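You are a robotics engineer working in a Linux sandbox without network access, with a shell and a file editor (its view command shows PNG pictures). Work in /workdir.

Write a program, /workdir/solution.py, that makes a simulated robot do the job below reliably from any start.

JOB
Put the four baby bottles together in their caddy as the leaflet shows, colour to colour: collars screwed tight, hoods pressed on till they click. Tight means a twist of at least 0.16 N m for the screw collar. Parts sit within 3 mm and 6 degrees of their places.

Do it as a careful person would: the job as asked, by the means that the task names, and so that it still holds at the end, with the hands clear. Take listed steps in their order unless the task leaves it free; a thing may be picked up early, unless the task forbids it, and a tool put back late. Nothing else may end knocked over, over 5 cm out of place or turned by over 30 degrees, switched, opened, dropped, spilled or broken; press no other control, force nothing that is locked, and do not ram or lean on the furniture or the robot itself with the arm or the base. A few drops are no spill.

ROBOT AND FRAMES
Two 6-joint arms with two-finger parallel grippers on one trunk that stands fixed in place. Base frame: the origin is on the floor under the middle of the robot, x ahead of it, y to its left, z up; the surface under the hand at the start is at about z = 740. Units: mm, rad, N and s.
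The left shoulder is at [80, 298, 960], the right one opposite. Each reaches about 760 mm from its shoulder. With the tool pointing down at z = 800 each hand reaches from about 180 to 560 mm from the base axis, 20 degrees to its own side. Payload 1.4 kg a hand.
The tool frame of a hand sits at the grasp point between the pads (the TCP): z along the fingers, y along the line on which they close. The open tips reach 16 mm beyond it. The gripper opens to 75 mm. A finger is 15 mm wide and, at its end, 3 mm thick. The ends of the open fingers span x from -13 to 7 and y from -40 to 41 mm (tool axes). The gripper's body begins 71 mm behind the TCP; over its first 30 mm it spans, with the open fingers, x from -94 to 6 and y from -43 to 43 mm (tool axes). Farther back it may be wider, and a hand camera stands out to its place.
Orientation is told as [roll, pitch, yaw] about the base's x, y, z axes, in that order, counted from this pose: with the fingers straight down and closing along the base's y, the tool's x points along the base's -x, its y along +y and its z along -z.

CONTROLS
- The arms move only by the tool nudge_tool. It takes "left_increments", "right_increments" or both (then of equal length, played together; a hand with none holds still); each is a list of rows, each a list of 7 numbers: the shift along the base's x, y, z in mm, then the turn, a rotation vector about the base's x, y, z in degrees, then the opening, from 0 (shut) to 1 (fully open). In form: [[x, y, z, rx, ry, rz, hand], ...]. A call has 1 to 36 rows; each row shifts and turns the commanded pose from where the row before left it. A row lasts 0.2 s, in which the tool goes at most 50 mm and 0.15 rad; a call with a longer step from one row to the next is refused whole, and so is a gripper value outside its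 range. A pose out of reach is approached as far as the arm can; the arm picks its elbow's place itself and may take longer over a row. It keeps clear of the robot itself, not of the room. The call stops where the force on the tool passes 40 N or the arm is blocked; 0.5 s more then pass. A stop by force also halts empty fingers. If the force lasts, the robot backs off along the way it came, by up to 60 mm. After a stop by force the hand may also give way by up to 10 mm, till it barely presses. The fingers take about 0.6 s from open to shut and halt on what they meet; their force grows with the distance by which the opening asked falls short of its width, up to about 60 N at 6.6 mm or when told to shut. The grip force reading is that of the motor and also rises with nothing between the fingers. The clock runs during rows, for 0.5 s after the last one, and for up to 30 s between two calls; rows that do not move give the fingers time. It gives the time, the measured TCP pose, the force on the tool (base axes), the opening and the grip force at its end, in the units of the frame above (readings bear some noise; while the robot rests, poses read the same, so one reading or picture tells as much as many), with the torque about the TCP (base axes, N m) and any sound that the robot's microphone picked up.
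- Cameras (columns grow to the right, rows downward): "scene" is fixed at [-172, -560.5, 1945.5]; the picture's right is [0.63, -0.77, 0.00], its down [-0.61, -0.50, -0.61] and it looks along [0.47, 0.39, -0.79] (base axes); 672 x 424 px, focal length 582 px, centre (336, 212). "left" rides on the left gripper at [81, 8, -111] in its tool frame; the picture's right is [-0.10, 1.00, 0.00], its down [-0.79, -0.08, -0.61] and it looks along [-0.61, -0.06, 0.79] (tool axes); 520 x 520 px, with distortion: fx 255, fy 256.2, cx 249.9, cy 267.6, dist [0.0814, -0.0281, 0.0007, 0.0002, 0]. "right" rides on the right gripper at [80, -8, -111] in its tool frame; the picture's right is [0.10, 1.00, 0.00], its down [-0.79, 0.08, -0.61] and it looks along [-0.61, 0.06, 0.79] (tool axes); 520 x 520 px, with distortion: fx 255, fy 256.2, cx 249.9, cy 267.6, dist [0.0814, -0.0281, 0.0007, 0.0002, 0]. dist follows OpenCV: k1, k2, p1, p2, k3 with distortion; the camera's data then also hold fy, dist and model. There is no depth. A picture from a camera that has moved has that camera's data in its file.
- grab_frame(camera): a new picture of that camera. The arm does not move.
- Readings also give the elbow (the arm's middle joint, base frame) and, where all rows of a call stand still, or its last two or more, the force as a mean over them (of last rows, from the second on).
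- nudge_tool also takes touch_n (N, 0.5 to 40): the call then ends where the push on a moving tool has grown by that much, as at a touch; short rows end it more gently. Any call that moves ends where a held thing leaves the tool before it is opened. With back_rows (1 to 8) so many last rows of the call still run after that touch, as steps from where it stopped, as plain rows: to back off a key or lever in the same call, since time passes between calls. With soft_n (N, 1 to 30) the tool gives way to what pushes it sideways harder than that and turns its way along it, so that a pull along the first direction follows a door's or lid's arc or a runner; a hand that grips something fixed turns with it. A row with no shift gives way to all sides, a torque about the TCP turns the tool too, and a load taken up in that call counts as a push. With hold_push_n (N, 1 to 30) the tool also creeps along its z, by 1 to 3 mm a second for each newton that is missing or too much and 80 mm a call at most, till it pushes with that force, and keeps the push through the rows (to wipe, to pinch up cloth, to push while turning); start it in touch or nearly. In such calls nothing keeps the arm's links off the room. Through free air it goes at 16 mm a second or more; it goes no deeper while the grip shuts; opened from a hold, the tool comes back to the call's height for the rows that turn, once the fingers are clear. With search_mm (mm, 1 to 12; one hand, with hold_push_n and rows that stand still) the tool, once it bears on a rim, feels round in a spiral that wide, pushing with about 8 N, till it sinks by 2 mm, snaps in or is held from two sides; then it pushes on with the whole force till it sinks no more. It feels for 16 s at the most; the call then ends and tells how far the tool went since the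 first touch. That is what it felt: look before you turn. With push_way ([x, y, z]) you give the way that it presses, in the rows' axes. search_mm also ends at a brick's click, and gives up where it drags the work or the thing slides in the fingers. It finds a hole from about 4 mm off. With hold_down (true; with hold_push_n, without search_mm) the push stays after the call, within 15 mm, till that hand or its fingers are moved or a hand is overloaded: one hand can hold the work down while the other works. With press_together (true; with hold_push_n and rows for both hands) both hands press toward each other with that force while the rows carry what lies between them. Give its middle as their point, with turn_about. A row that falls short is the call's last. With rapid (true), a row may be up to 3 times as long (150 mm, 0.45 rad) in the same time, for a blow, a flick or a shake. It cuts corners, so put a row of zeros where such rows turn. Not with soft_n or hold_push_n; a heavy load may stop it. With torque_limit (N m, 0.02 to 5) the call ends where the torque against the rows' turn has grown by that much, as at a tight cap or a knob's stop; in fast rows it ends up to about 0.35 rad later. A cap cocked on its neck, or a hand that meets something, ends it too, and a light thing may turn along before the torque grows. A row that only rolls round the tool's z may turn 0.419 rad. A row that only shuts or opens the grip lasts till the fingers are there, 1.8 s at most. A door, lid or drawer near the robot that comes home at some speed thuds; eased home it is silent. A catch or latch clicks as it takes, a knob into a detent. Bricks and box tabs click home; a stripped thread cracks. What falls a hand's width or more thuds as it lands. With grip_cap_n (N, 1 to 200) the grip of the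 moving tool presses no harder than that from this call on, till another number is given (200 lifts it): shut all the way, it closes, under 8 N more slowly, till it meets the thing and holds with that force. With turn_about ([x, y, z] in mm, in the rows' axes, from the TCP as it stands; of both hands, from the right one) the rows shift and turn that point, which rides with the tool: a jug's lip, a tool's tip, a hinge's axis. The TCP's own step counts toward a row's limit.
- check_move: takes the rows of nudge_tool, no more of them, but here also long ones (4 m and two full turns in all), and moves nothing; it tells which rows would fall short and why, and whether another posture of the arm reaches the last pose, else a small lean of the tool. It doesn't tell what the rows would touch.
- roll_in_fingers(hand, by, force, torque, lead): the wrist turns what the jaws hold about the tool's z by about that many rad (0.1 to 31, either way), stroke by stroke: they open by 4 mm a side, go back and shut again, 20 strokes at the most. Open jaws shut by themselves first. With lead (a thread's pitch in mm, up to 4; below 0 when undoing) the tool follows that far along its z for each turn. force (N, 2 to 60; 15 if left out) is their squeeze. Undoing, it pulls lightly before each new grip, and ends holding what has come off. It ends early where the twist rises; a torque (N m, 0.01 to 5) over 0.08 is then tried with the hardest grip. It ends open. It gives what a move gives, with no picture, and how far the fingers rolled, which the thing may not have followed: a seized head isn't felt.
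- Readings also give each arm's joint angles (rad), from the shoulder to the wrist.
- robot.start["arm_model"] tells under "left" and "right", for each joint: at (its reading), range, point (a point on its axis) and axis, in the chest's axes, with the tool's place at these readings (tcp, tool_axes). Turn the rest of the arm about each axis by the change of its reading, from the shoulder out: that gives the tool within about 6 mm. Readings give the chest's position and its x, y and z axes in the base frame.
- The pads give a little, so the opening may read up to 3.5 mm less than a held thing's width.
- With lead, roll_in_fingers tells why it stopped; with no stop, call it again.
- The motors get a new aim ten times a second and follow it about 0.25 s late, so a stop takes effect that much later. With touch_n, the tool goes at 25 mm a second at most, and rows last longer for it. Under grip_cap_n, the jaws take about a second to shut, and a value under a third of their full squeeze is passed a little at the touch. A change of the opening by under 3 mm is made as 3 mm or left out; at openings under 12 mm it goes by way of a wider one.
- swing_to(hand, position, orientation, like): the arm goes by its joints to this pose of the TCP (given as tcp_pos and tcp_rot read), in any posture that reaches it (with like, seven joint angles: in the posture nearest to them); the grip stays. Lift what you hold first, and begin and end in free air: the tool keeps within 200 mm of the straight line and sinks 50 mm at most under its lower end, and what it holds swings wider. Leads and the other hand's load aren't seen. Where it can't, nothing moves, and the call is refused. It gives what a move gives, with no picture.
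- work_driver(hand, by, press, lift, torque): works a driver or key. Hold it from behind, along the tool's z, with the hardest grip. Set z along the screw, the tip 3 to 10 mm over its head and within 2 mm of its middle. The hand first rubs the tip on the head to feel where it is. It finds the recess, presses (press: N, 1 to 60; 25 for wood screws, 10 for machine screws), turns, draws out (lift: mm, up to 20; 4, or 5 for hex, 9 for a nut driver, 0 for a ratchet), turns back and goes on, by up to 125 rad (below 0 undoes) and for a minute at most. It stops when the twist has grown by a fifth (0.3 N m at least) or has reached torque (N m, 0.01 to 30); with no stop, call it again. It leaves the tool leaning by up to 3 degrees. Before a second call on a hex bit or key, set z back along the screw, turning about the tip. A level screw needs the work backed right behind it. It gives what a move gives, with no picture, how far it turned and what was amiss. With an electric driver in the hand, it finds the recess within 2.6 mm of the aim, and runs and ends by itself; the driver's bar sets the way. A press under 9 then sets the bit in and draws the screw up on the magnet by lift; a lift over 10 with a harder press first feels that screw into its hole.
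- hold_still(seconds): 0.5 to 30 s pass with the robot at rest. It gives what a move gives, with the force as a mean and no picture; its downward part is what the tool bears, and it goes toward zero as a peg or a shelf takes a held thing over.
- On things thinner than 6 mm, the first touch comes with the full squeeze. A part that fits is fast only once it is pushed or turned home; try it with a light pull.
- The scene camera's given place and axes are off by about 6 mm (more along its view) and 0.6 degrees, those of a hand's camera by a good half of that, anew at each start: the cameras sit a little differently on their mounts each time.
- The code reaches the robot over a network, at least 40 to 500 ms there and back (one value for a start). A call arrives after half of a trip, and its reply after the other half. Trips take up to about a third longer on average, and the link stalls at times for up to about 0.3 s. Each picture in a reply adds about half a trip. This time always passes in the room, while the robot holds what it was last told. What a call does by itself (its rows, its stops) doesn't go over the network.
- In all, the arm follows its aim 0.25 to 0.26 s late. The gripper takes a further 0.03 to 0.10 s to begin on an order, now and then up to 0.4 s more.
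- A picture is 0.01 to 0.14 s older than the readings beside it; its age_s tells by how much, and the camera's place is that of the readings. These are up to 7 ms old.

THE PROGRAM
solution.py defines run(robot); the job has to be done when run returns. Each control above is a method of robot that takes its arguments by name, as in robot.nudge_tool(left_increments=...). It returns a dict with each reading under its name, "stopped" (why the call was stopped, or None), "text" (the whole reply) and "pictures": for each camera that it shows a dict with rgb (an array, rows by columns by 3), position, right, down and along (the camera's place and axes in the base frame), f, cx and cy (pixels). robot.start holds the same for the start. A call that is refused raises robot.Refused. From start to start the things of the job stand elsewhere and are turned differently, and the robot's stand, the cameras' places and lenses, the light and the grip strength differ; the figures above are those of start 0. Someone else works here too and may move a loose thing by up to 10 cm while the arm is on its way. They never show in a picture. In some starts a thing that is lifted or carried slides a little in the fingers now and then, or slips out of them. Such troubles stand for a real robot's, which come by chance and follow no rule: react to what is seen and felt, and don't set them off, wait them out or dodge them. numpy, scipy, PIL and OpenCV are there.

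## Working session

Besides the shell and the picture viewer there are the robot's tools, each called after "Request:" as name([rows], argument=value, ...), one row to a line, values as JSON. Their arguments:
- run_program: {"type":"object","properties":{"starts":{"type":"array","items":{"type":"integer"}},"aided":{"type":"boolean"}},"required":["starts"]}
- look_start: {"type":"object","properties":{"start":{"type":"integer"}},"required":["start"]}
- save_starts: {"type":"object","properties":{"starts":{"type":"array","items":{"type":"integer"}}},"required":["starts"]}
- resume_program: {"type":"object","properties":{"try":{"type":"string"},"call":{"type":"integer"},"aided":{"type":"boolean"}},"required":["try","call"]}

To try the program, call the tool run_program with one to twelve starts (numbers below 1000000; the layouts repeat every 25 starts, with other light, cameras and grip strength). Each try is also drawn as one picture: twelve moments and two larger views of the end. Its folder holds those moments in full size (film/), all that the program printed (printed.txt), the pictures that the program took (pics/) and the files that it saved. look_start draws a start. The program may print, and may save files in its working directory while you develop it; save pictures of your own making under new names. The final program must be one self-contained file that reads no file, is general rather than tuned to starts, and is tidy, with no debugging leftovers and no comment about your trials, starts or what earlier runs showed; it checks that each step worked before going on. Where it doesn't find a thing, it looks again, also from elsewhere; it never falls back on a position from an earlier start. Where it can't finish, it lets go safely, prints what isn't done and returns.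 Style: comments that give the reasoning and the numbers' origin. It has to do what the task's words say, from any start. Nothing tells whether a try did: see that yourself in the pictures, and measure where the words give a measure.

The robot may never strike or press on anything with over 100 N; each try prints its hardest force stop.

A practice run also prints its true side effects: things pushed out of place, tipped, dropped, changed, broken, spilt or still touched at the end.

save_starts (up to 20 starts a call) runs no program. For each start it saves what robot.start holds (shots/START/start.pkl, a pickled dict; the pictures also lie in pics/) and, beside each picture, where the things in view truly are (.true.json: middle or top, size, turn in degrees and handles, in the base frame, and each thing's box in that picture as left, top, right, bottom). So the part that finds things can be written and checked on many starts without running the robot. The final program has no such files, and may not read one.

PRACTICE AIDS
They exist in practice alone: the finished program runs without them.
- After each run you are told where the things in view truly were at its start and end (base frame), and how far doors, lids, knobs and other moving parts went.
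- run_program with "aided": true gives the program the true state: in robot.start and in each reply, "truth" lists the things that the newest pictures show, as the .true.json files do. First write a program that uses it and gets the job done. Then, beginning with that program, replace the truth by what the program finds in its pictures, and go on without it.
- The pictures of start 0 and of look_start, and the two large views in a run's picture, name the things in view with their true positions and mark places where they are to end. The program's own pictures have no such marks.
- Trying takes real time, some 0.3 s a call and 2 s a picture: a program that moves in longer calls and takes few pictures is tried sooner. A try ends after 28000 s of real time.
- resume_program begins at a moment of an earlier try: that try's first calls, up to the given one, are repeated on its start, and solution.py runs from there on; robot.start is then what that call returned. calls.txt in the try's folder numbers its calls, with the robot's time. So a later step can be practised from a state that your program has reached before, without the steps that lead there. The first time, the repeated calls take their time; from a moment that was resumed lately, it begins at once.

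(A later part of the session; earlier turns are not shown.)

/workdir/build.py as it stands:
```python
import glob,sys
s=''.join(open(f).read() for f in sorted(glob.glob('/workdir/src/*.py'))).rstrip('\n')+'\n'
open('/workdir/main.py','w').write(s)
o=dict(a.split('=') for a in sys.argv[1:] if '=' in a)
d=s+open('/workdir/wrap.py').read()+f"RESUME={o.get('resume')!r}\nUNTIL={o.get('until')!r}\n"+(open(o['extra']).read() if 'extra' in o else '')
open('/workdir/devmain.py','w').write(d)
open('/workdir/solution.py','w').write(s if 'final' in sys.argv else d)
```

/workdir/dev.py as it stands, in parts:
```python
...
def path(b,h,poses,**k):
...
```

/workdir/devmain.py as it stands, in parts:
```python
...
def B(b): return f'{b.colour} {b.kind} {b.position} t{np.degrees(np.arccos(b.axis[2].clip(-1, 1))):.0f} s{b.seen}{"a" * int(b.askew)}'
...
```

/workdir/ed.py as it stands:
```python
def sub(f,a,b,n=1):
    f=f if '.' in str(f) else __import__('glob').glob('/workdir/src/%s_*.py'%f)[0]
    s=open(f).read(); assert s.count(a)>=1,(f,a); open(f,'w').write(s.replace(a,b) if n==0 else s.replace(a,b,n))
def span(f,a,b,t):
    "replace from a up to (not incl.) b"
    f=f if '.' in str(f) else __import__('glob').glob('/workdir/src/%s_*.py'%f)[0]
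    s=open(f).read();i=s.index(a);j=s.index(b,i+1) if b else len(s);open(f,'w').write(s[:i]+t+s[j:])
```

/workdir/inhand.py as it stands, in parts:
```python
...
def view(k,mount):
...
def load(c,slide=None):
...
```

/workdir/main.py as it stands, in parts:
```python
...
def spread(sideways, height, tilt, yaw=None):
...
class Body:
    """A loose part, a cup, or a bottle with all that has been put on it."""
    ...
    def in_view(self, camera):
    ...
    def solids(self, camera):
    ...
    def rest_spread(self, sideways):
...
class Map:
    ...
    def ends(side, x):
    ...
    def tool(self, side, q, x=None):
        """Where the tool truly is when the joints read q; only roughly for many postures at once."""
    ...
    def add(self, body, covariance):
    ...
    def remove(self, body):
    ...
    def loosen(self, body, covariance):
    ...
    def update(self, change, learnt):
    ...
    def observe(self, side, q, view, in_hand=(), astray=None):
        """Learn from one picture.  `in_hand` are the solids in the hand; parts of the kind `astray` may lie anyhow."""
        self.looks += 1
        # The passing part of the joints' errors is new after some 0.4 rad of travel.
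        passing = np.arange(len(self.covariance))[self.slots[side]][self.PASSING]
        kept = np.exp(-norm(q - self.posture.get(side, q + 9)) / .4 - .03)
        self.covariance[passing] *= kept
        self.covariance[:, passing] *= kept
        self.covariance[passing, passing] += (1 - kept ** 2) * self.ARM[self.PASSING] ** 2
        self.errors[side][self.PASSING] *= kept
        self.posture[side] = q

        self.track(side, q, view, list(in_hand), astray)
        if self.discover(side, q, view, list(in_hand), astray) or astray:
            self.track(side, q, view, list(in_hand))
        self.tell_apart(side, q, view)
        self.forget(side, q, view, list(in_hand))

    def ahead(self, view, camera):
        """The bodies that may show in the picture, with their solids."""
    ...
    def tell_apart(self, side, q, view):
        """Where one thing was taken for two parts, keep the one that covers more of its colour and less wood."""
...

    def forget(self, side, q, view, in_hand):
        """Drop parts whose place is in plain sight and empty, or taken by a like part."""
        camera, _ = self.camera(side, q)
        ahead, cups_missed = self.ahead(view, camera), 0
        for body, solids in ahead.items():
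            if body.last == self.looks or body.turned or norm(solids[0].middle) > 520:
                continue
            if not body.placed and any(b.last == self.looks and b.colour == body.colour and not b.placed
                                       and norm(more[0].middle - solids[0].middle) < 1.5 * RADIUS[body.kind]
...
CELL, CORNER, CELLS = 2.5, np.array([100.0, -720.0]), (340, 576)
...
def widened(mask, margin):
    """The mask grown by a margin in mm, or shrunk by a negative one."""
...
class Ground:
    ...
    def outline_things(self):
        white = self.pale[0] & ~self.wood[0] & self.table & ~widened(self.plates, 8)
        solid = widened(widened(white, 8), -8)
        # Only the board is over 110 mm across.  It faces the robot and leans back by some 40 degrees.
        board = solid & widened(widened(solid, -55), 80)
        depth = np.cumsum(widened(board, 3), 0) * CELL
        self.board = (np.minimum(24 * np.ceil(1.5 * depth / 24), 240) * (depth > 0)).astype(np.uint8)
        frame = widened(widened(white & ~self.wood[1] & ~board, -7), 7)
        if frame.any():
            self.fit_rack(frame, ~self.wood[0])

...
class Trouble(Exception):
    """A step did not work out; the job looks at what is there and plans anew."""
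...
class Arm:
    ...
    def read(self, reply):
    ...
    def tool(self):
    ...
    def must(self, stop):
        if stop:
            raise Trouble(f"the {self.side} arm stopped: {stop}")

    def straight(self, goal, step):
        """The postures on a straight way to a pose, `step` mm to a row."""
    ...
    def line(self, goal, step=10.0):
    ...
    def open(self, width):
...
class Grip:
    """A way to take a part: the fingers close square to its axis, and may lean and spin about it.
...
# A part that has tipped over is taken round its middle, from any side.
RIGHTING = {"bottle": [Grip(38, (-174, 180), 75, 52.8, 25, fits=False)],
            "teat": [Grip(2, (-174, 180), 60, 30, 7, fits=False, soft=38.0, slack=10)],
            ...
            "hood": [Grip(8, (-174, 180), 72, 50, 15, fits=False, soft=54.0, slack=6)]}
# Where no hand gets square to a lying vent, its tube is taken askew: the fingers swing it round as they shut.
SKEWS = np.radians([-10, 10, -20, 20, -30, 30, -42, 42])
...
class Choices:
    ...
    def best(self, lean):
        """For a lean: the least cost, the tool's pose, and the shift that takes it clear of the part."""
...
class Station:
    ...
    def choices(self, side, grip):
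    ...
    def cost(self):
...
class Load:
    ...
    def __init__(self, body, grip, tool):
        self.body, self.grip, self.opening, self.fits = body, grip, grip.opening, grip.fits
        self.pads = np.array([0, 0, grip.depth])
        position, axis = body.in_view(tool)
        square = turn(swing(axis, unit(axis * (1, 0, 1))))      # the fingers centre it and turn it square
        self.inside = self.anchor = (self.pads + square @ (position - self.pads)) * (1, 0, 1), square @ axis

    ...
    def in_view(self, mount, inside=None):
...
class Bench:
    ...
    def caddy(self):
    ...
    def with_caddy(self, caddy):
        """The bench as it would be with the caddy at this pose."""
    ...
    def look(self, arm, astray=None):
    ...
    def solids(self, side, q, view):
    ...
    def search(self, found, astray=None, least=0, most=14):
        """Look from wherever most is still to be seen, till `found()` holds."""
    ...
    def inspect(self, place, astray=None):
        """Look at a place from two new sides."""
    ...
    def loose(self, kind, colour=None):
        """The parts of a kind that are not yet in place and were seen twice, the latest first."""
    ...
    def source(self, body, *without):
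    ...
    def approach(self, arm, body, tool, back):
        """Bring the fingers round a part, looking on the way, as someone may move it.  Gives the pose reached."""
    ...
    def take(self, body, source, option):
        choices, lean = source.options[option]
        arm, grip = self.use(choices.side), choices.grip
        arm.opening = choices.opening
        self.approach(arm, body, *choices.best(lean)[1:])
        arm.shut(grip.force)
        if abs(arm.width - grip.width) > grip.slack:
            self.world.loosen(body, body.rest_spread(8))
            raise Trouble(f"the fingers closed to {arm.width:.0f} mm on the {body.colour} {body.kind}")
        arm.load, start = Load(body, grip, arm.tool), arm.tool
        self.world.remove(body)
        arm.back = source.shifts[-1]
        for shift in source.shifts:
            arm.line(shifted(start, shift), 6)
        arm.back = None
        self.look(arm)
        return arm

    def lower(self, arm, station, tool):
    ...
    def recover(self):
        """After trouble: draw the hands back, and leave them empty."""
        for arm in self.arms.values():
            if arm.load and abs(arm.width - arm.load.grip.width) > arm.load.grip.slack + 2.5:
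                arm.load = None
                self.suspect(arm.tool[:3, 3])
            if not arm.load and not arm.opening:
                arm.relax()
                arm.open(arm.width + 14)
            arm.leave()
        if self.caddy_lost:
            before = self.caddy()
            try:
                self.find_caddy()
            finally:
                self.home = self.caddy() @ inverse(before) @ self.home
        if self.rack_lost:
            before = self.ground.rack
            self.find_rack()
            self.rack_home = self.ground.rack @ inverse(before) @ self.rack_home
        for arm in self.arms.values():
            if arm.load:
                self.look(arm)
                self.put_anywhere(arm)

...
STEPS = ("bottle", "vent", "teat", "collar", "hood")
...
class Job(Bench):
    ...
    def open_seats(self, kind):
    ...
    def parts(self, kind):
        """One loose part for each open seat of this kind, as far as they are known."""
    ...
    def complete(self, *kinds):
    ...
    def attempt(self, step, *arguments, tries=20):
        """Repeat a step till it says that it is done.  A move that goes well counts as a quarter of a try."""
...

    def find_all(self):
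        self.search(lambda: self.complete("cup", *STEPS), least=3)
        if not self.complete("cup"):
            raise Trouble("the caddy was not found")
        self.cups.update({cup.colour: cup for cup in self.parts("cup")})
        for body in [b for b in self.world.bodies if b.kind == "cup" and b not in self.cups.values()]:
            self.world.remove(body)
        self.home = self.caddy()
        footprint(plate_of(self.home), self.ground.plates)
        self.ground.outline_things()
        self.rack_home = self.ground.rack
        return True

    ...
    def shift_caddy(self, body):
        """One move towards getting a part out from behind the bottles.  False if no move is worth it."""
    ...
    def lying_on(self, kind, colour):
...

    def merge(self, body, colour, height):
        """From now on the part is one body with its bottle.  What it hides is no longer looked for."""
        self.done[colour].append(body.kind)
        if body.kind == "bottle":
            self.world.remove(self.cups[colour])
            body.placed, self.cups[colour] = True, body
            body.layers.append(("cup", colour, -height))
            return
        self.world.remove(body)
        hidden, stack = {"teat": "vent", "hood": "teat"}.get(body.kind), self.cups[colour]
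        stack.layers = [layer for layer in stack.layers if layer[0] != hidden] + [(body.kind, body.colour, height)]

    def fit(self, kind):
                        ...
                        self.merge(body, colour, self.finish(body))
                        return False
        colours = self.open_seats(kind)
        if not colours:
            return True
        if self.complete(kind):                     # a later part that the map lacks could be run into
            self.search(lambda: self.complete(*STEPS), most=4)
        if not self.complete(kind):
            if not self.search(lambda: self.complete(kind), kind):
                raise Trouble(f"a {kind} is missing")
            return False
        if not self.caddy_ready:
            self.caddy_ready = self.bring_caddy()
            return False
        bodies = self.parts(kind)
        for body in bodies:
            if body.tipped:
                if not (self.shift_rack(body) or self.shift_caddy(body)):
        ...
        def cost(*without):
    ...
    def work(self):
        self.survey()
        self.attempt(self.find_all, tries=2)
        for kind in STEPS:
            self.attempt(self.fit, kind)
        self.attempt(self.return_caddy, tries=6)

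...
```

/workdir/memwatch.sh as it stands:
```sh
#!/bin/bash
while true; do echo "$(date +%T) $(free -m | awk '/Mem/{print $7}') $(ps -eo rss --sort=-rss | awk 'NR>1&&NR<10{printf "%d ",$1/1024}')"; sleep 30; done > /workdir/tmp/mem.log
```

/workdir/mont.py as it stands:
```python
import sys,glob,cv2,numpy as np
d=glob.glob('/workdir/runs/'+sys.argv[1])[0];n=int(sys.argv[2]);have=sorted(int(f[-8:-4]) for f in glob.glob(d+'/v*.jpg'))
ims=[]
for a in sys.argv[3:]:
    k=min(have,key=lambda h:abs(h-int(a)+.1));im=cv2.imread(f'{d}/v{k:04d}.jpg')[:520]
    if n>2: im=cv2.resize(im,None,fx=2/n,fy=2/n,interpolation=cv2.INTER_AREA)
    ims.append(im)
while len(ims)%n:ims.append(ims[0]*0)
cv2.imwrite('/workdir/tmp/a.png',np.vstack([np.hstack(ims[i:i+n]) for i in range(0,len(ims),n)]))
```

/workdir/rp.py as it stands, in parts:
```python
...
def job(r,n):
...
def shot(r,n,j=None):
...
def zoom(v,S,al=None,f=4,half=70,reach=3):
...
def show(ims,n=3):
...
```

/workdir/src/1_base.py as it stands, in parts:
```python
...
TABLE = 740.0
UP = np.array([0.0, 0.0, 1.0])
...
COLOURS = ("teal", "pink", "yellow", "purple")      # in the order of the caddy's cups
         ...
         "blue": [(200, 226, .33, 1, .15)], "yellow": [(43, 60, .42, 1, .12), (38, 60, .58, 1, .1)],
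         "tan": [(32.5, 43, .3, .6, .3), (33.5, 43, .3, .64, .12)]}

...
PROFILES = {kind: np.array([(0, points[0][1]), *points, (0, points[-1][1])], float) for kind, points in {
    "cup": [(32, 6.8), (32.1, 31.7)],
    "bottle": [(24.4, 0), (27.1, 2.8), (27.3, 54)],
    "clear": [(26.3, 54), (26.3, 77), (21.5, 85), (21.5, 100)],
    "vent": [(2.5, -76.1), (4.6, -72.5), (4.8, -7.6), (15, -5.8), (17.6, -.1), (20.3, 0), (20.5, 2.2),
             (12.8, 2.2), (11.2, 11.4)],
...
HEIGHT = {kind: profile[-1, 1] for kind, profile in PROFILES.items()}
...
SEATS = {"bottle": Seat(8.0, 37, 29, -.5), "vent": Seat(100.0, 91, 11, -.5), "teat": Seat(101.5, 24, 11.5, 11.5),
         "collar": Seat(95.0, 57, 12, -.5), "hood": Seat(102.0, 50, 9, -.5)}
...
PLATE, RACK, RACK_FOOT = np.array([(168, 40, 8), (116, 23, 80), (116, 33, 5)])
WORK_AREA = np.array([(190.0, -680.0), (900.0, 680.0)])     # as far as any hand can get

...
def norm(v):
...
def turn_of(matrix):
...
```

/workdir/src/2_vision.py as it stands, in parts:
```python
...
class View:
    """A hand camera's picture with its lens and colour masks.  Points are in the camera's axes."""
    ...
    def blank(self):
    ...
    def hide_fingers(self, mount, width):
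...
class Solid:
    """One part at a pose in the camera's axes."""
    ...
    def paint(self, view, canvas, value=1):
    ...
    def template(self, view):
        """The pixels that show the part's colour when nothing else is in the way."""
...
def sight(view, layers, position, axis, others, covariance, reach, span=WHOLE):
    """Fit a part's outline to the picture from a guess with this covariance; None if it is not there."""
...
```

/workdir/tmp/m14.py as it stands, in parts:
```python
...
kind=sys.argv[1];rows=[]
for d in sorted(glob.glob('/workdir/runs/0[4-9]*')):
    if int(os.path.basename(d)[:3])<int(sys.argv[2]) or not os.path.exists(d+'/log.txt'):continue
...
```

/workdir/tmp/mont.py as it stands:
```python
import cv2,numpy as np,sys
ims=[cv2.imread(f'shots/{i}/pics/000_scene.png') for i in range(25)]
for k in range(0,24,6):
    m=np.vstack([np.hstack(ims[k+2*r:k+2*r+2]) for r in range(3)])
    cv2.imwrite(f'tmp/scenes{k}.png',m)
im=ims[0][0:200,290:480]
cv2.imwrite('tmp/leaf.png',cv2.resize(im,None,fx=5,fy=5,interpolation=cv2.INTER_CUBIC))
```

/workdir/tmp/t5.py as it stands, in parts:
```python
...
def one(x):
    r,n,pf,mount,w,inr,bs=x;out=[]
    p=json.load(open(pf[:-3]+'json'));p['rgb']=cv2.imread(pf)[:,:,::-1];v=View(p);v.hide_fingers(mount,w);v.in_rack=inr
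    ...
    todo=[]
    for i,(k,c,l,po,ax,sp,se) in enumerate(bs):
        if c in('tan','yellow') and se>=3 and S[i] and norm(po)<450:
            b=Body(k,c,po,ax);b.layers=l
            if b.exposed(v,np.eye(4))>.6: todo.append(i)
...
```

```bash
cd /workdir; cat > tmp/e.py <<'E'
import sys;sys.path.insert(0,'/workdir')
from ed import *
sub(4,'''        depth = np.cumsum(widened(board, 3), 0) * CELL
        self.board = (np.minimum(24 * np.ceil(1.5 * depth / 24), 240) * (depth > 0)).astype(np.uint8)
''','''        # It is rounded up to steps, which are finer at its foot, where things roll against it.
        steps = np.r_[0, 8, 16, 24:241:24].astype(np.uint8)
        self.board = steps[np.searchsorted(steps[:-1], 1.5 * np.cumsum(widened(board, 3), 0) * CELL)]
''')
span(6,'RIGHTING = ','# Where no hand','''ALL_ROUND = (-174, 180)
RIGHTING = {"bottle": [Grip(height, ALL_ROUND, 75, 52.8, 25, fits=False) for height in (38, 12)],
            "teat": [Grip(2, ALL_ROUND, 60, 30, 7, fits=False, soft=38.0, slack=10),
                     Grip(8, ALL_ROUND, 52, 28, 7, fits=False, soft=33.8, slack=10)],
            "collar": [Grip(2.5, ALL_ROUND, 72, 52.5, 25, fits=False, top=14)],
            "hood": [Grip(8, ALL_ROUND, 72, 50, 15, fits=False, soft=54.0, slack=6),
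                     Grip(22, ALL_ROUND, 70, 48, 15, fits=False, soft=52.0, slack=6)]}
''')
# cups
sub(1,"WORK_AREA = ","SPACING = 82.0                                      # of the cups\nWORK_AREA = ")
span(8,'    def find_all(self):','        self.home = self.caddy()','''    def line_up(self):
        """Any two cups give the caddy's row.  Keep the cups on the best such row, and add guesses for its gaps."""
        cups, rows = self.loose("cup"), []
        for a, b in combinations(cups, 2):
            steps = COLOURS.index(b.colour) - COLOURS.index(a.colour)
            if steps and abs(norm(b.position - a.position) / abs(steps) - SPACING) < 6:
                rows.append({colour: a.position + (b.position - a.position) * (step - COLOURS.index(a.colour)) / steps
                             for step, colour in enumerate(COLOURS)})
        if not rows:
            return False
        row = max(rows, key=lambda row: sum(cup.seen for cup in cups if norm(cup.position - row[cup.colour]) < 15))
        for colour, place in row.items():
            alike = [body for body in self.world.bodies if body.colour == colour]
            there = [body for body in alike if norm(body.position - place) < 20]
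            cup = max((body for body in there if body.kind == "cup"), key=lambda body: body.seen, default=None)
            for body in alike:                      # the cups start empty, and there is one of each colour
                if body is not cup and (body in there or body.kind == "cup"):
                    self.world.remove(body)
            if not cup:
                self.world.add(Body("cup", colour, place, UP), spread(4, .4, .004))
        return True

    def find_all(self):
        self.line_up()
        self.search(lambda: self.complete("cup", *STEPS), least=3)
        if not (self.line_up() and self.complete("cup")):
            raise Trouble("the caddy was not found")
        self.cups.update({cup.colour: cup for cup in self.parts("cup")})
''')
sub(8,'self.attempt(self.find_all, tries=2)','self.attempt(self.find_all, tries=4)')
sub(8,'''            if not self.search(lambda: self.complete(kind), kind):
                raise''','''            if not (self.search(lambda: self.complete(kind), kind) or self.found_seated(kind)):
                raise''')
sub(8,'''    def merge(self, body''','''    def found_seated(self, kind):
        """Try whether a missing part has fallen home, where it does not stand out from the colours round it."""
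        for colour in self.open_seats(kind):
            own = {"vent": "blue", "teat": "tan"}.get(kind, colour)
            if not self.complete(kind) and not self.lying_on(kind, colour) and not (own == colour and self.loose(kind, own)):
                guess = Body(kind, own, self.cups[colour].position + SEATS[kind].height * UP, UP)
                self.inspect(self.world.add(guess, spread(1.5, 1.5, .03)).position)
                if guess.seen < 2:
                    self.world.remove(guess)
        return self.complete(kind)

    def merge(self, body''')
sub(7,'''        arm.back = None
        self.look(arm)
        return arm
''','''        if arm.width < grip.width - 4.5:            # it creeps out over its taper: put it back while it is still held
            arm.line(start, 6)
            arm.load, arm.back = None, back
            self.world.add(body, body.rest_spread(8))
            raise Trouble(f"the {body.colour} {body.kind} does not hold in the fingers")
        arm.back = None
        self.look(arm)
        return arm
''')
sub(7,'''        self.approach(arm, body, *choices.best(lean)[1:])
''','''        _, tool, back = choices.best(lean)
        self.approach(arm, body, tool, back)
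''')
E
./py tmp/e.py; python3 build.py; for k in hood bottle collar vent; do ./py - <<E
import re,glob,os,collections,sys
sys.argv=['',"$k",'52']
src=open('/workdir/tmp/m14.py').read().split('C=collections')[0];exec(src)
import numpy as np
for g in sorted({r[2] for r in rows}):
    w=[r[8][0] for r in rows if r[2]==g and r[8]]
    if w:print("$k",g,len(w),np.percentile(w,[0,3,50,97,100]).round(1), dict(collections.Counter(r[10] for r in rows if r[2]==g)))
E
done
cat > tmp/t8.py <<'E'
from rp import *
j=job('063_start26',783);j.ground.outline_things()
b=[b for b in j.world.bodies if b.tipped][0]
j.move_caddy=lambda g,bl:print('move',g[:2,3],turn_of(g[:3,:3])[2],j.caddy()[:2,3],[B(x) for x in bl],j.with_caddy(g).source(b,*bl).cost.min())
t=time.time();print(j.shift_caddy(b),time.time()-t)
E
./py tmp/t8.py
```

```text
hood 5.0 122 [49.5 49.8 51.2 51.8 51.9] {'ok': 117, 'cock': 5}
hood 8.0 7 [49.6 49.7 50.9 51.8 51.8] {'TROUBLE': 3, 'ok': 4}
hood 24.0 8 [45.5 45.7 47.2 48.1 48.1] {'ok': 8}
bottle 38.0 9 [51.7 51.7 52.8 53.2 53.2] {'ok': 8, 'TROUBLE': 1}
bottle 55.0 213 [51.7 51.8 52.8 53.4 53.5] {'ok': 206, 'LEFT': 4, 'cock': 1, 'TROUBLE': 2}
bottle 87.0 14 [39.9 40.1 40.8 41.1 41.2] {'ok': 14}
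collar 3.0 148 [52.  52.1 53.5 54.  54.1] {'ok': 144, 'TROUBLE': 6}
vent -46.0 65 [8.  8.1 8.4 8.7 8.7] {'ok': 64, 'TROUBLE': 1}
vent -28.0 8 [8.  8.  8.3 8.5 8.5] {'ok': 7, 'TROUBLE': 1}
vent 2.7 174 [22.9 23.  23.2 23.5 23.6] {'ok': 163, 'TROUBLE': 5, 'LEFT': 1, 'cock': 4, '?': 2}
move [492.54  77.76] -1.5579712743131606 [504.06  79.6 ] ['purple hood [425.17 213.48 739.94] t0 s104'] 1.8297134041878589
False 2.577021360397339
```

```bash
cd /workdir; W=170 ./lg 063_start43 0 9999 'TROUBLE|END|!!|== caddy|slide_caddy|STAND|set_aside|make_room' | grep -v 'snap\|torque' | cut -c1-150 | head -70
```

```text
 80 196 == caddy [526.4 71.7] [477, 502, 539, 530]
 80 196 set_aside yellow collar [422.5 -70. 740.4] t0 s6
 111 270 == caddy [526.7 71.7] [477, 502, 539, 531]
 111 270 slide_caddy [490.5 83.6] -93.0
 143 336 == caddy [495.2 78.3] [457, 475, 505, 496]
 238 543 !! stopped in row 14 (left hand): the held thing left the tool; the commanded pose is now the measured one ['heard: thud']
 238 543 TROUBLE the left arm stopped: stopped in row 14 (left hand): the held thing left the tool; the commanded pose is now the measured one
 254 578 STAND_UP yellow bottle [418.2 187.7 768.4] t92 s3a
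 259 595 TROUBLE the yellow bottle is not where it was
 273 630 STAND_UP yellow bottle [418.4 187.6 767.8] t91 s4a
 291 678 !! stopped in row 15 (left hand): the arm was blocked; the commanded pose is now the measured one []
 291 678 TROUBLE the left arm stopped: stopped in row 15 (left hand): the arm was blocked; the commanded pose is now the measured one
 298 694 TROUBLE the left arm stopped: something is in the way
 305 710 TROUBLE the left arm stopped: something is in the way
 311 724 TROUBLE the left arm stopped: something is in the way
 317 740 !! stopped in row 14 (left hand): the arm was blocked; the commanded pose is now the measured one []
 317 740 TROUBLE the left arm stopped: stopped in row 14 (left hand): the arm was blocked; the commanded pose is now the measured one
 324 756 TROUBLE the left arm stopped: something is in the way
 331 772 TROUBLE the left arm stopped: something is in the way
 359 826 STAND_UP yellow bottle [386.7 -79. 766.8] t90 s4a
 363 839 TROUBLE the yellow bottle is not where it was
 368 849 STAND_UP yellow bottle [386.5 -79.1 766.9] t90 s2a
 372 862 TROUBLE the yellow bottle is not where it was
 377 873 STAND_UP yellow bottle [386.7 -79.1 766.9] t90 s2a
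 397 912 STAND_UP yellow bottle [424.9 -45.1 766.8] t89 s2a
 401 924 TROUBLE the yellow bottle is not where it was
 406 935 STAND_UP yellow bottle [425.1 -44.9 766.7] t90 s2a
 702 1548 TROUBLE the tan teat is not where it was
 733 1619 TROUBLE the tan teat is not where it was
 742 1640 TROUBLE the tan teat is not where it was
 756 1682 TROUBLE the tan teat is not where it was
 765 1702 TROUBLE the tan teat is not where it was
 872 1933 TROUBLE the caddy is not where it was
 875 1939 == caddy [495.6 77.8] [459, 475, 506, 495]
1496 3207 END
```

```bash
cd /workdir; W=210 ./lg 063_start43 254 345 | grep -v "search" | head -60; ./py mont.py 063_start43 4 257 259 276 281 286 289 292 295 302 315 327 335
```

```text
 254 578 look r n10
 254 578 STAND_UP yellow bottle [418.2 187.7 768.4] t92 s3a
 254 578 take grip 38 lean -48.0 open 75 cost 0.5 0.4 RELAY [355. 405. 740.] [0. 0. 1.]
 255 586 approach left yellow bottle [418.2 187.7 768.4] t92 s3a q [-8. 60. 202. 52. 80. -156.]
 257 592 look l n5 | -yellow bottle [418.2 187.7 768.4] t92 s3a T [0.7 -40.1 -1.5] tilt 91
 259 595 look l n2 | -yellow bottle [418.2 187.7 768.4] t92 s3a T [0.6 -40.1 -1.5] tilt 91
 259 595 TROUBLE the yellow bottle is not where it was
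 260 598 == fit bottle real 291 wait 220
 262 602 look l n10
 264 605 look l n12
 264 605 == fit bottle real 296 wait 223
 266 609 look l n8
 268 614 look l n9
 270 619 look l n3
 273 630 look r n7
 273 630 STAND_UP yellow bottle [418.4 187.6 767.8] t91 s4a
 273 630 take grip 38 lean 60.0 open 75 cost 2.0 0.5 RELAY [355. -225. 740.] [0. 0. 1.]
 274 640 approach left yellow bottle [418.4 187.6 767.8] t91 s4a q [-18. 95. 158. 109. 104. 146.]
 276 644 look l n5 | +yellow bottle [418.5 187.5 767.7] t91 s5a T [0.3 -39.8 -0.8] tilt 91
 278 647 look l n4 | +yellow bottle [418.6 187.4 767.5] t91 s6a T [0.2 -39.7 -0.6] tilt 91
 280 651 look l n4 | +yellow bottle [418.8 187.4 767.6] t91 s7a T [0.1 -39.7 -0.7] tilt 91
 283 656 look l n4 | +yellow bottle [418.8 187.3 767.6] t91 s8a T [0. -39.7 -0.8] tilt 91
 284 658 shut 53.2 22.3
 285 660 line [0.4 -0.6 11.2] w 53.2
 286 660 look l n3 load ok in [40.4 -0.4 32.8] a-60.0 w53.2 at [418.8 187.3 784.7] T [-0.8 -39.8 0.2] tilt 91 0.91/129 0.78/107 | Xyellow bottle [418.8 187.3 767.6] t91 s8a T [-0.8 -39.8 17.2] tilt 91
 286 660 put q [113. 90. 164. -40. 186. 13.] [355. -225. 740.] [0. 0. 1.]
 289 670 look l n1 load UNSEEN in [40.4 -0.4 32.8] a-60.0 w52.6 at [369.8 -250.6 813.2] T [-12.3 8.3 54.4] tilt 173 0.78/107 -
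 291 678 !! stopped in row 15 (left hand): the arm was blocked; the commanded pose is now the measured one []
 291 678 TROUBLE the left arm stopped: stopped in row 15 (left hand): the arm was blocked; the commanded pose is now the measured one
 292 678 look l n1 load UNSEEN in [40.4 -0.4 32.8] a-60.0 w52.6 at [375.8 -258.2 819.4] T [-15.8 12.7 48.9] tilt 171 - -
 292 678 put q [-0. 65. 224. -75. 168. 1.] [550. 315. 740.] [0. 0. 1.]
 295 687 look l n0 load UNSEEN in [40.4 -0.4 32.8] a-60.0 w52.4 at [570.4 317. 786.] T [-13.2 4.7 54.] tilt 179 - -
 298 694 TROUBLE the left arm stopped: something is in the way
 299 694 look l n0 load UNSEEN in [40.4 -0.4 32.8] a-60.0 w52.4 at [570.7 317.2 786.1] T [-13.7 4.8 53.9] tilt 180 - -
 299 694 put q [92. 121. 103. -10. 168. 2.] [490. -240. 740.] [0. 0. 1.]
 302 702 look l n0 load UNSEEN in [40.4 -0.4 32.8] a-60.0 w52.5 at [491.4 -251.2 785.2] T [-12.4 10.1 55.7] tilt 176 - -
 305 710 TROUBLE the left arm stopped: something is in the way
 306 710 look l n0 load UNSEEN in [40.4 -0.4 32.8] a-60.0 w52.5 at [496.9 -253.1 785.2] T [-12.4 8. 55.8] tilt 178 - -
 306 710 put q [3. 78. 194. -59. 171. 3.] [610. 300. 740.] [0. 0. 1.]
 308 717 look l n0 load UNSEEN in [40.4 -0.4 32.8] a-60.0 w52.5 at [623.4 300.8 785.4] T [-16.6 2.9 55.5] tilt 176 - -
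 311 724 TROUBLE the left arm stopped: something is in the way
 312 724 look l n0 load UNSEEN in [40.4 -0.4 32.8] a-60.0 w52.5 at [628.4 298.4 786.2] T [-16. 6. 54.7] tilt 178 - -
 312 724 put q [94. 104. 138. -28. 136. -17.] [415. -240. 740.] [0. 0. 1.]
 315 732 look l n2 load UNSEEN in [40.4 -0.4 32.8] a-60.0 w52.5 at [426. -264.9 811.9] T [-17. 27.4 55.] tilt 168 - -
 317 740 !! stopped in row 14 (left hand): the arm was blocked; the commanded pose is now the measured one []
 317 740 TROUBLE the left arm stopped: stopped in row 14 (left hand): the arm was blocked; the commanded pose is now the measured one
 318 740 look l n2 load UNSEEN in [40.4 -0.4 32.8] a-60.0 w52.5 at [429. -269.9 810.6] T [-19.3 33.6 54.7] tilt 165 - -
 318 740 put q [-11. 79. 193. -59. 159. -4.] [610. 360. 740.] [0. 0. 1.]
 321 748 look l n0 load UNSEEN in [40.4 -0.4 32.8] a-60.0 w52.6 at [621.7 367.8 776.9] T [-68.6 -7.5 52.9] tilt 141 - -
 324 756 TROUBLE the left arm stopped: something is in the way
 325 756 look l n0 load UNSEEN in [40.4 -0.4 32.8] a-60.0 w52.6 at [621.1 366.2 776.6] T [-69.1 -8. 53.3] tilt 141 - -
 325 756 put q [105. 82. 183. -51. 180. 9.] [370. -180. 740.] [0. 0. 1.]
 327 763 look l n2 load UNSEEN in [40.4 -0.4 32.8] a-60.0 w52.6 at [370.2 -186.2 773.7] T [-53.7 46.4 55.1] tilt 139 - -
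 331 772 TROUBLE the left arm stopped: something is in the way
 332 772 look l n1 load UNSEEN in [40.4 -0.4 32.8] a-60.0 w52.5 at [373.9 -188.1 771.9] T [-57. 48.5 54.1] tilt 136 - -
 332 772 put q [78. 66. 221. -73. 134. -18.] [385. -75. 740.] [0. 0. 1.]
 335 777 look l n2 load UNSEEN in [40.4 -0.4 32.8] a-60.0 w52.5 at [386. -75.6 768.] T [-47. 62. 55.1] tilt 133 - -
 340 789 settle 5 off [1.8 -2.3 4.7]
 345 802 settle 5 off [-4.7 6.2 -9.4]
```

View /workdir/tmp/a.png

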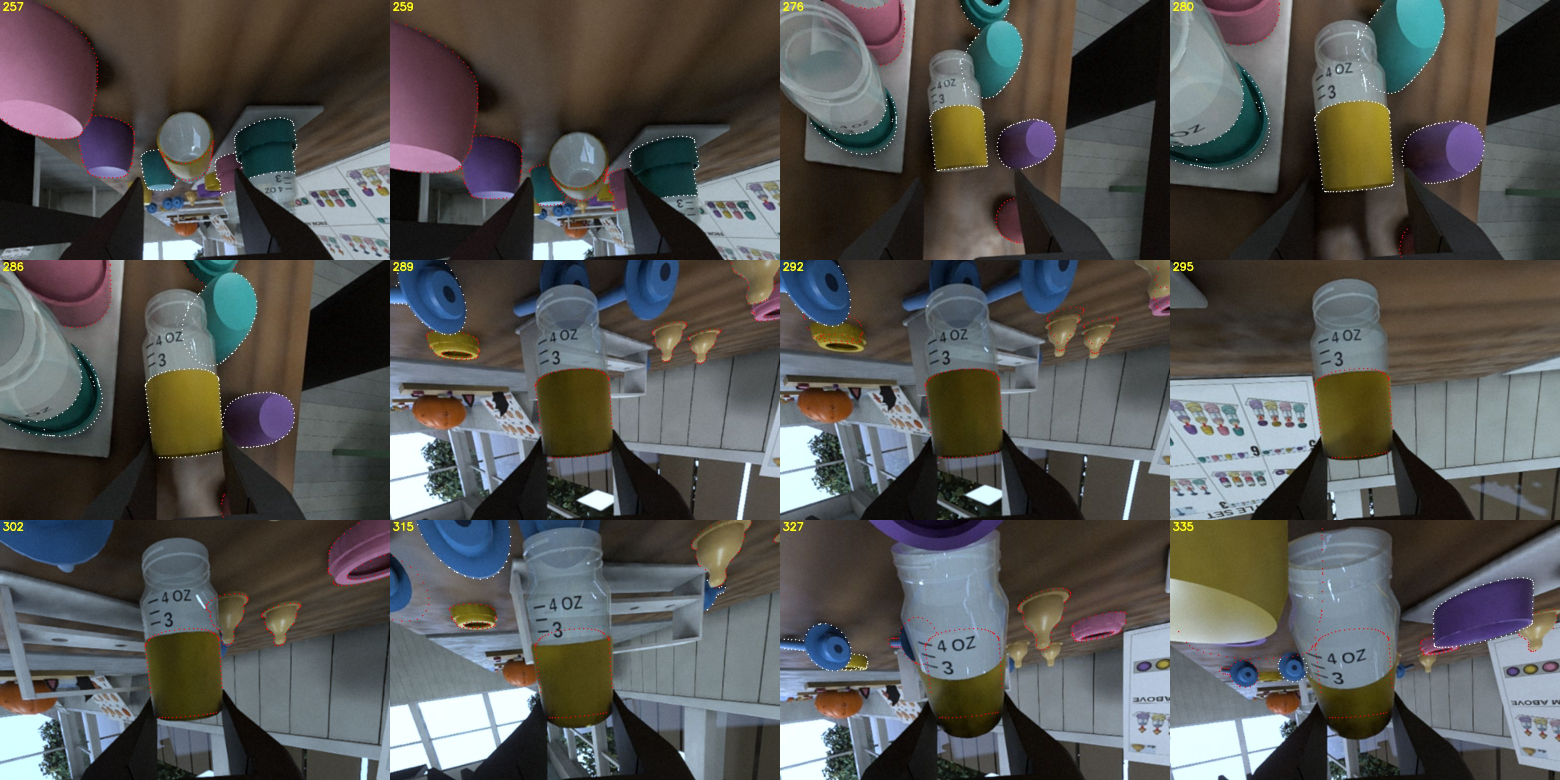

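```bash
cd /workdir; cat > tmp/t9.py <<'E'
from rp import *
import pickle
R=pickle.load(open('tmp/scenes.pkl','rb'));rng=np.random.default_rng(0);up=[]
for r,n,pf,mount,w,inr,bs in R:
    for k,c,l,po,ax,sp,se in bs:
        if k!='bottle' or len(l)>1 or po[2]<60 or norm(po)>450:continue
        axis=(inr[:3,:3]@ax);tipped=axis[2]<.7
        if not tipped and rng.random()>.12:continue
        p=json.load(open(pf[:-3]+'json'));p['rgb']=cv2.imread(pf)[:,:,::-1];v=View(p);v.hide_fingers(mount,w)
        o=[]
        for P,A in (po,ax),(po+54*ax,-ax):
            m=v.blank();Solid('clear',None,P,A).paint(v,m);Solid('bottle',None,P,A).paint(v,m,0);m&=1-v.hidden
            o+=[m.sum(),(m&v.wood).sum()/(m.sum()+1),(m&v.pale).sum()/(m.sum()+1)]
        if tipped:
            if min(o[0],o[3])>100:print(r,n,c,se,np.array(o))
        elif o[0]>200:up.append(o[1:3])
print(len(up),np.percentile(up,[1,10,50,90,99],0).T)
E
./py tmp/t9.py | tail -50
```

```text
063_start43 249 yellow 2 [ 171.      0.      0.99 2827.      0.      0.99]
063_start43 270 yellow 2 [1326.     1.     0.   144.     0.     0.7]
063_start43 359 yellow 2 [3235.      0.02    0.93 2939.      0.98    0.  ]
063_start43 361 yellow 2 [4121.      0.12    0.81  277.      0.37    0.  ]
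063_start43 375 yellow 2 [2662.      0.07    0.89  912.      0.95    0.  ]
063_start43 381 yellow 2 [5981.      0.03    0.91 1869.      0.6     0.  ]
063_start43 383 yellow 2 [7789.      0.05    0.89  595.      0.71    0.  ]
063_start43 397 yellow 2 [4578.      0.05    0.92 1656.      0.      0.56]
063_start43 399 yellow 2 [3638.      0.05    0.93  149.      0.2     0.18]
063_start43 404 yellow 2 [3398.      0.05    0.93 1620.      0.1     0.59]
063_start43 410 yellow 2 [3993.      0.05    0.94  125.      0.05    0.61]
164 [[0.   0.   0.04 0.16 1.  ]
 [0.   0.78 0.93 0.99 1.  ]]
```

```bash
cd /workdir; cat > tmp/e.py <<'E'
import sys;sys.path.insert(0,'/workdir')
from ed import *
sub(3,'''        self.tell_apart(side, q, view)
''','''        self.tell_apart(side, q, view)
        self.tell_ends(side, q, view)
''')
sub(3,'''    def forget(self, side''','''    def tell_ends(self, side, q, view):
        """A fallen bottle's sleeve looks alike from both ends.  But its milky neck hides the wood."""
        camera, _ = self.camera(side, q)
        for body in [b for b in self.bodies if b.kind == "bottle" and b.tipped and b.last == self.looks]:
            other, shares = Body("bottle", body.colour, body.position + PROFILES["bottle"][-1, 1] * body.axis, -body.axis), []
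            for sleeve, neck in body.solids(camera), other.solids(camera):
                shape = neck.template(view)
                sleeve.paint(view, shape, 0)
                shares.append([(shape & mask).sum() / (shape.sum() + 50) for mask in (view.wood, view.pale)])
            if shares[0][0] > .5 and shares[1][1] > .5:
                body.position, body.axis = other.position, other.axis
                self.loosen(body, body.rest_spread(3))

    def forget(self, side''')
sub(5,'''        if stop:
            raise Trouble(f"the {self.side} arm stopped''','''        if stop:
            if self.load:
                self.load.bumps += 1
            raise Trouble(f"the {self.side} arm stopped''')
sub(6,'''        self.pads = np.array([0, 0, grip.depth])
''','''        self.pads, self.bumps = np.array([0, 0, grip.depth]), 0
''')
sub(7,'''            if arm.load and abs(arm.width - arm.load.grip.width) > arm.load.grip.slack + 2.5:
                arm.load = None
''','''            # A part that keeps meeting the table does not lie in the fingers as it seems to.  It is let go there.
            if arm.load and (abs(arm.width - arm.load.grip.width) > arm.load.grip.slack + 2.5
                             or arm.load.bumps >= 2 and arm.tool[2, 3] < TABLE + HEIGHT["bottle"]):
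                arm.load = None
''')
E
./py tmp/e.py; python3 build.py; W=210 ./lg 063_start43 690 790 | grep -v "search" | head -50; ./py mont.py 063_start43 4 700 702 731 733 740 742 754 756 763 765 361 363
```

```text
 690 1520 look r n7 sig [0.2 0.2 0.2] load ok in [10.5 0.2 22.6] a-29.6 w26.3 at [490.8 34.8 858.3] T [-7.4 4. 1.7] tilt 2 0.84/51 0.78/49 | +yellow bottle [492.6 36.1 747.5] t0 s26 T [-6.6 4.9 0.5] tilt 0
 693 1525 look r n7 sig [0.2 0.2 0.1] load ok in [10.6 0.2 22.6] a-30.0 w26.3 at [491.2 35.2 860.8] T [-6.8 3.6 1.2] tilt 2 0.78/49 0.78/49 | +yellow bottle [492.7 36.1 747.5] t0 s27 T [-6.7 4.9 0.5] tilt 0
 697 1530 look r n9 | +yellow bottle [492.6 36. 747.5] t0 s28 T [-6.6 5. 0.5] tilt 0 | +tan teat [491.1 35.6 851.1] t0 s2 T [-5.1 5.4 -1.1] tilt 0
 697 1530 == fit teat real 805 wait 603
 697 1530 seated True [-1.6 -0.4 103.6] tan teat [491.1 35.6 851.1] t0 s2
 697 1530 seated True [-1.6 -0.4 103.6] tan teat [491.1 35.6 851.1] t0 s2
 697 1530 == fit teat real 806 wait 603
 697 1530 take grip 4.5 lean 30.0 open 52 cost 0.2 0.2 seat [506.8 201.2 848.9] [0. 0. 1.]
 698 1538 approach left tan teat [447.6 -162.3 740.6] t0 s67 q [86. 123. 79. 62. 153. -9.]
 700 1545 look l n2 | -tan teat [447.6 -162.3 740.6] t0 s67 T [-5.6 4.3 -0.6] tilt 0
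 702 1548 look l n2 | -tan teat [447.6 -162.3 740.6] t0 s67 T [-5.6 4.3 -0.6] tilt 0
 702 1548 TROUBLE the tan teat is not where it was
 703 1551 == fit teat real 813 wait 609
 705 1554 look l n5
 707 1558 look l n8
 707 1558 == fit teat real 818 wait 612
 707 1558 take grip 4.5 lean 36.0 open 52 cost 0.3 0.4 seat [499.2 117.9 849.5] [0. 0. 1.]
 708 1567 approach right tan teat [630.9 -66.2 740.1] t0 s42 q [40. 118. 95. 38. 155. -6.]
 710 1572 look r n2 | +tan teat [630.9 -66.2 740.1] t0 s43 T [-5.9 6.2 -0.1] tilt 0
 712 1575 look r n2 | +tan teat [630.9 -66.2 740.1] t0 s44 T [-5.9 6.2 -0.1] tilt 0
 714 1579 look r n0 | -tan teat [630.9 -66.2 740.1] t0 s44 T [-5.9 6.2 -0.1] tilt 0
 716 1582 look r n0 | -tan teat [630.9 -66.2 740.1] t0 s44 T [-5.9 6.2 -0.1] tilt 0
 717 1584 shut 27.4 5.8
 718 1586 line [1. 0.9 -80.9] w 27.3
 719 1586 look r n0 load ok in [9. 0. 19.8] a-37.0 w27.3 at [631.1 -65.5 759.6] T [-5.1 6.5 0.4] tilt 0 0.78/49 0.89/48 | Xtan teat [630.9 -66.2 740.1] t0 s44 T [-4.9 7.2 19.9] tilt 0
 719 1586 put q [77. 98. 89. 62. 153. -7.] [499.2 117.9 849.5] [0. 0. 1.]
 721 1590 look r n3 sig [0.3 0.3 0.3] load ok in [8.5 0.1 19.7] a-35.5 w27.3 at [497.1 117.1 875.8] T [-7.3 4.7 1.2] tilt 1 0.89/48 0.78/43 | +pink bottle [499.2 118. 748.] t0 s57 T [-7.2 5. -0.] tilt 0
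 724 1596 look r n3 sig [0.3 0.3 0.3] load ok in [8.8 -0. 19.8] a-36.2 w27.3 at [498.4 117.3 862.1] T [-6.7 5.5 1.9] tilt 1 0.78/43 0.86/48 | +pink bottle [499.2 117.9 748.] t0 s58 T [-7.2 5.1 -0.] tilt 0
 728 1600 look r n4 | -pink bottle [499.1 117.9 748.] t0 s58 T [-7.1 5.1 -0.] tilt 0 | +tan teat [499.1 117.4 850.7] t0 s2 T [-6.1 6.6 -0.7] tilt 0
 728 1600 == fit teat real 838 wait 628
 728 1600 seated True [0. -0.6 102.7] tan teat [499.1 117.4 850.7] t0 s2
 728 1600 seated True [0. -0.6 102.7] tan teat [499.1 117.4 850.7] t0 s2
 728 1600 == fit teat real 838 wait 628
 728 1600 take grip 4.5 lean 42.0 open 52 cost 0.4 0.4 seat [506.6 201.1 848.9] [0. 0. 1.]
 729 1608 approach left tan teat [447.6 -162.2 740.3] t0 s2 q [97. 120. 92. 52. 209. 66.]
 731 1616 look l n1 | -tan teat [447.6 -162.2 740.3] t0 s2 T [-5.6 4.2 -0.3] tilt 0
 733 1619 look l n2 | -tan teat [447.6 -162.2 740.3] t0 s2 T [-5.6 4.2 -0.3] tilt 0
 733 1619 TROUBLE the tan teat is not where it was
 734 1622 == fit teat real 845 wait 634
 736 1625 look l n6
 738 1630 look l n8
 738 1630 == fit teat real 850 wait 637
 738 1630 take grip 4.5 lean 36.0 open 52 cost 2.2 0.3 seat [506.6 201.1 848.9] [0. 0. 1.]
 738 1630 approach left tan teat [447.5 -162.5 739.9] t0 s2 q [81. 116. 97. 47. 128. -45.]
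 740 1637 look l n0 | -tan teat [447.5 -162.5 739.9] t0 s2 T [-5.5 4.5 0.1] tilt 0
 742 1640 look l n2 | -tan teat [447.5 -162.5 739.9] t0 s2 T [-5.5 4.5 0.1] tilt 0
 742 1640 TROUBLE the tan teat is not where it was
 743 1643 == fit teat real 856 wait 641
 745 1647 look l n7
 748 1659 look r n6
```

```bash
cd /workdir; cat > tmp/t10.py <<'E'
from rp import *
def test(r,n,kind,pos):
    j=job(r,n);h,q,w,v=shot(r,n,j);cam=j.world.camera(h,q)[0]
    b=min((b for b in j.world.bodies if b.kind==kind),key=lambda b:norm(b.position-pos))
    al=[s for x,S in j.world.ahead(v,cam).items() if x is not b for s in S]
    s=sight(v,b.layers,*b.in_view(cam),al,spread(3,3,.03),6,b.span);print(n,s and (s.support,s.count))
    S=b.solids(cam);a=zoom(v,S,f=2,half=70);hsv=cv2.cvtColor(cv2.GaussianBlur(v.image,(0,0),.7)/255,cv2.COLOR_RGB2HSV);print(np.percentile(hsv[S[0].template(v)>0],[10,50,90],0).T.ravel())
    v.image=v.image.copy();v.image[v.masks['yellow']>0]=(0,200,200);v.image[v.masks['tan']>0]=(200,0,200)
    return np.hstack([a,zoom(v,S,f=2,half=70)])
if __name__=='__main__':
  show([test('063_start43',n,'teat',np.array([447,-162,740])) for n in (700,702,731,733,740,742)]+[test('063_start43',n,'teat',np.array([630,-66,740])) for n in (714,716)]+[test('063_start26',755,'teat',np.array([745,-344,740]))],3)
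E
./py tmp/t10.py
```

```text
700 (np.float64(0.7606837606837606), np.int64(89))
[37.   40.38 42.01  0.41  0.46  0.52  0.22  0.29  0.35]
702 (np.float64(0.8582677165354331), np.int64(109))
[31.26 39.78 41.41  0.36  0.45  0.52  0.19  0.28  0.34]
731 (np.float64(0.5537190082644629), np.int64(67))
[36.84 40.8  42.84  0.36  0.45  0.52  0.2   0.26  0.35]
733 None
[37.08 41.78 44.08  0.33  0.46  0.53  0.16  0.21  0.29]
740 (np.float64(0.7130434782608696), np.int64(82))
[34.92 40.15 41.84  0.36  0.43  0.5   0.2   0.28  0.35]
742 (np.float64(0.6511627906976745), np.int64(84))
[37.41 40.73 42.39  0.35  0.44  0.51  0.2   0.26  0.31]
714 (np.float64(0.7066666666666667), np.int64(106))
[35.25 38.06 39.66  0.43  0.5   0.55  0.22  0.33  0.42]
716 (np.float64(0.6623376623376623), np.int64(102))
[34.58 38.22 39.95  0.41  0.51  0.55  0.19  0.28  0.38]
755 (np.float64(0.664179104477612), np.int64(89))
[29.11 37.6  55.67  0.07  0.46  0.55  0.25  0.38  0.55]
```

```bash
cd /workdir; ./py - <<'E'
s=open('/workdir/tmp/t5.py').read()
i=s.index("V={");j=s.index("def one")
s=s[:i]+"""Y=[(43,60,.42,1,.12),(38,60,.58,1,.1)]
V={'cur':({'tan':[(32.5,43,.3,.6,.3),(33.5,43,.3,.64,.12)],'yellow':Y},0),
   'D':({'tan':[(32.5,46,.28,.56,.3),(33.5,46,.28,.56,.12),(33.5,43,.3,.64,.12)],'yellow':Y},0),
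   'E':({'tan':[(32.5,50,.25,.56,.3),(33.5,50,.25,.56,.1),(33.5,43,.3,.64,.1)],'yellow':Y},0)}
"""+s[j:]
s=s.replace("c in('tan','yellow')","c=='tan'").replace('[::3]','[::2]')
open('/workdir/tmp/t5b.py','w').write(s)
E
./py tmp/t5b.py
```

```text
tan teat: cur 1256 0.937 sup 0.903 lat 1.89 | D 1256 0.944 sup 0.906 lat 1.89 | E 1256 0.947 sup 0.911 lat 1.89 | 
```

```bash
cd /workdir; ./py - <<'E'
from ed import *
sub(1,'"tan": [(32.5, 43, .3, .6, .3), (33.5, 43, .3, .64, .12)]','"tan": [(32.5, 43, .3, .64, .3), (33.5, 46, .28, .6, .12)]')
E
python3 build.py; cp -r src src064; pgrep -f memwatch || (nohup ./memwatch.sh >/dev/null 2>&1 &)
```

```text
25607
```

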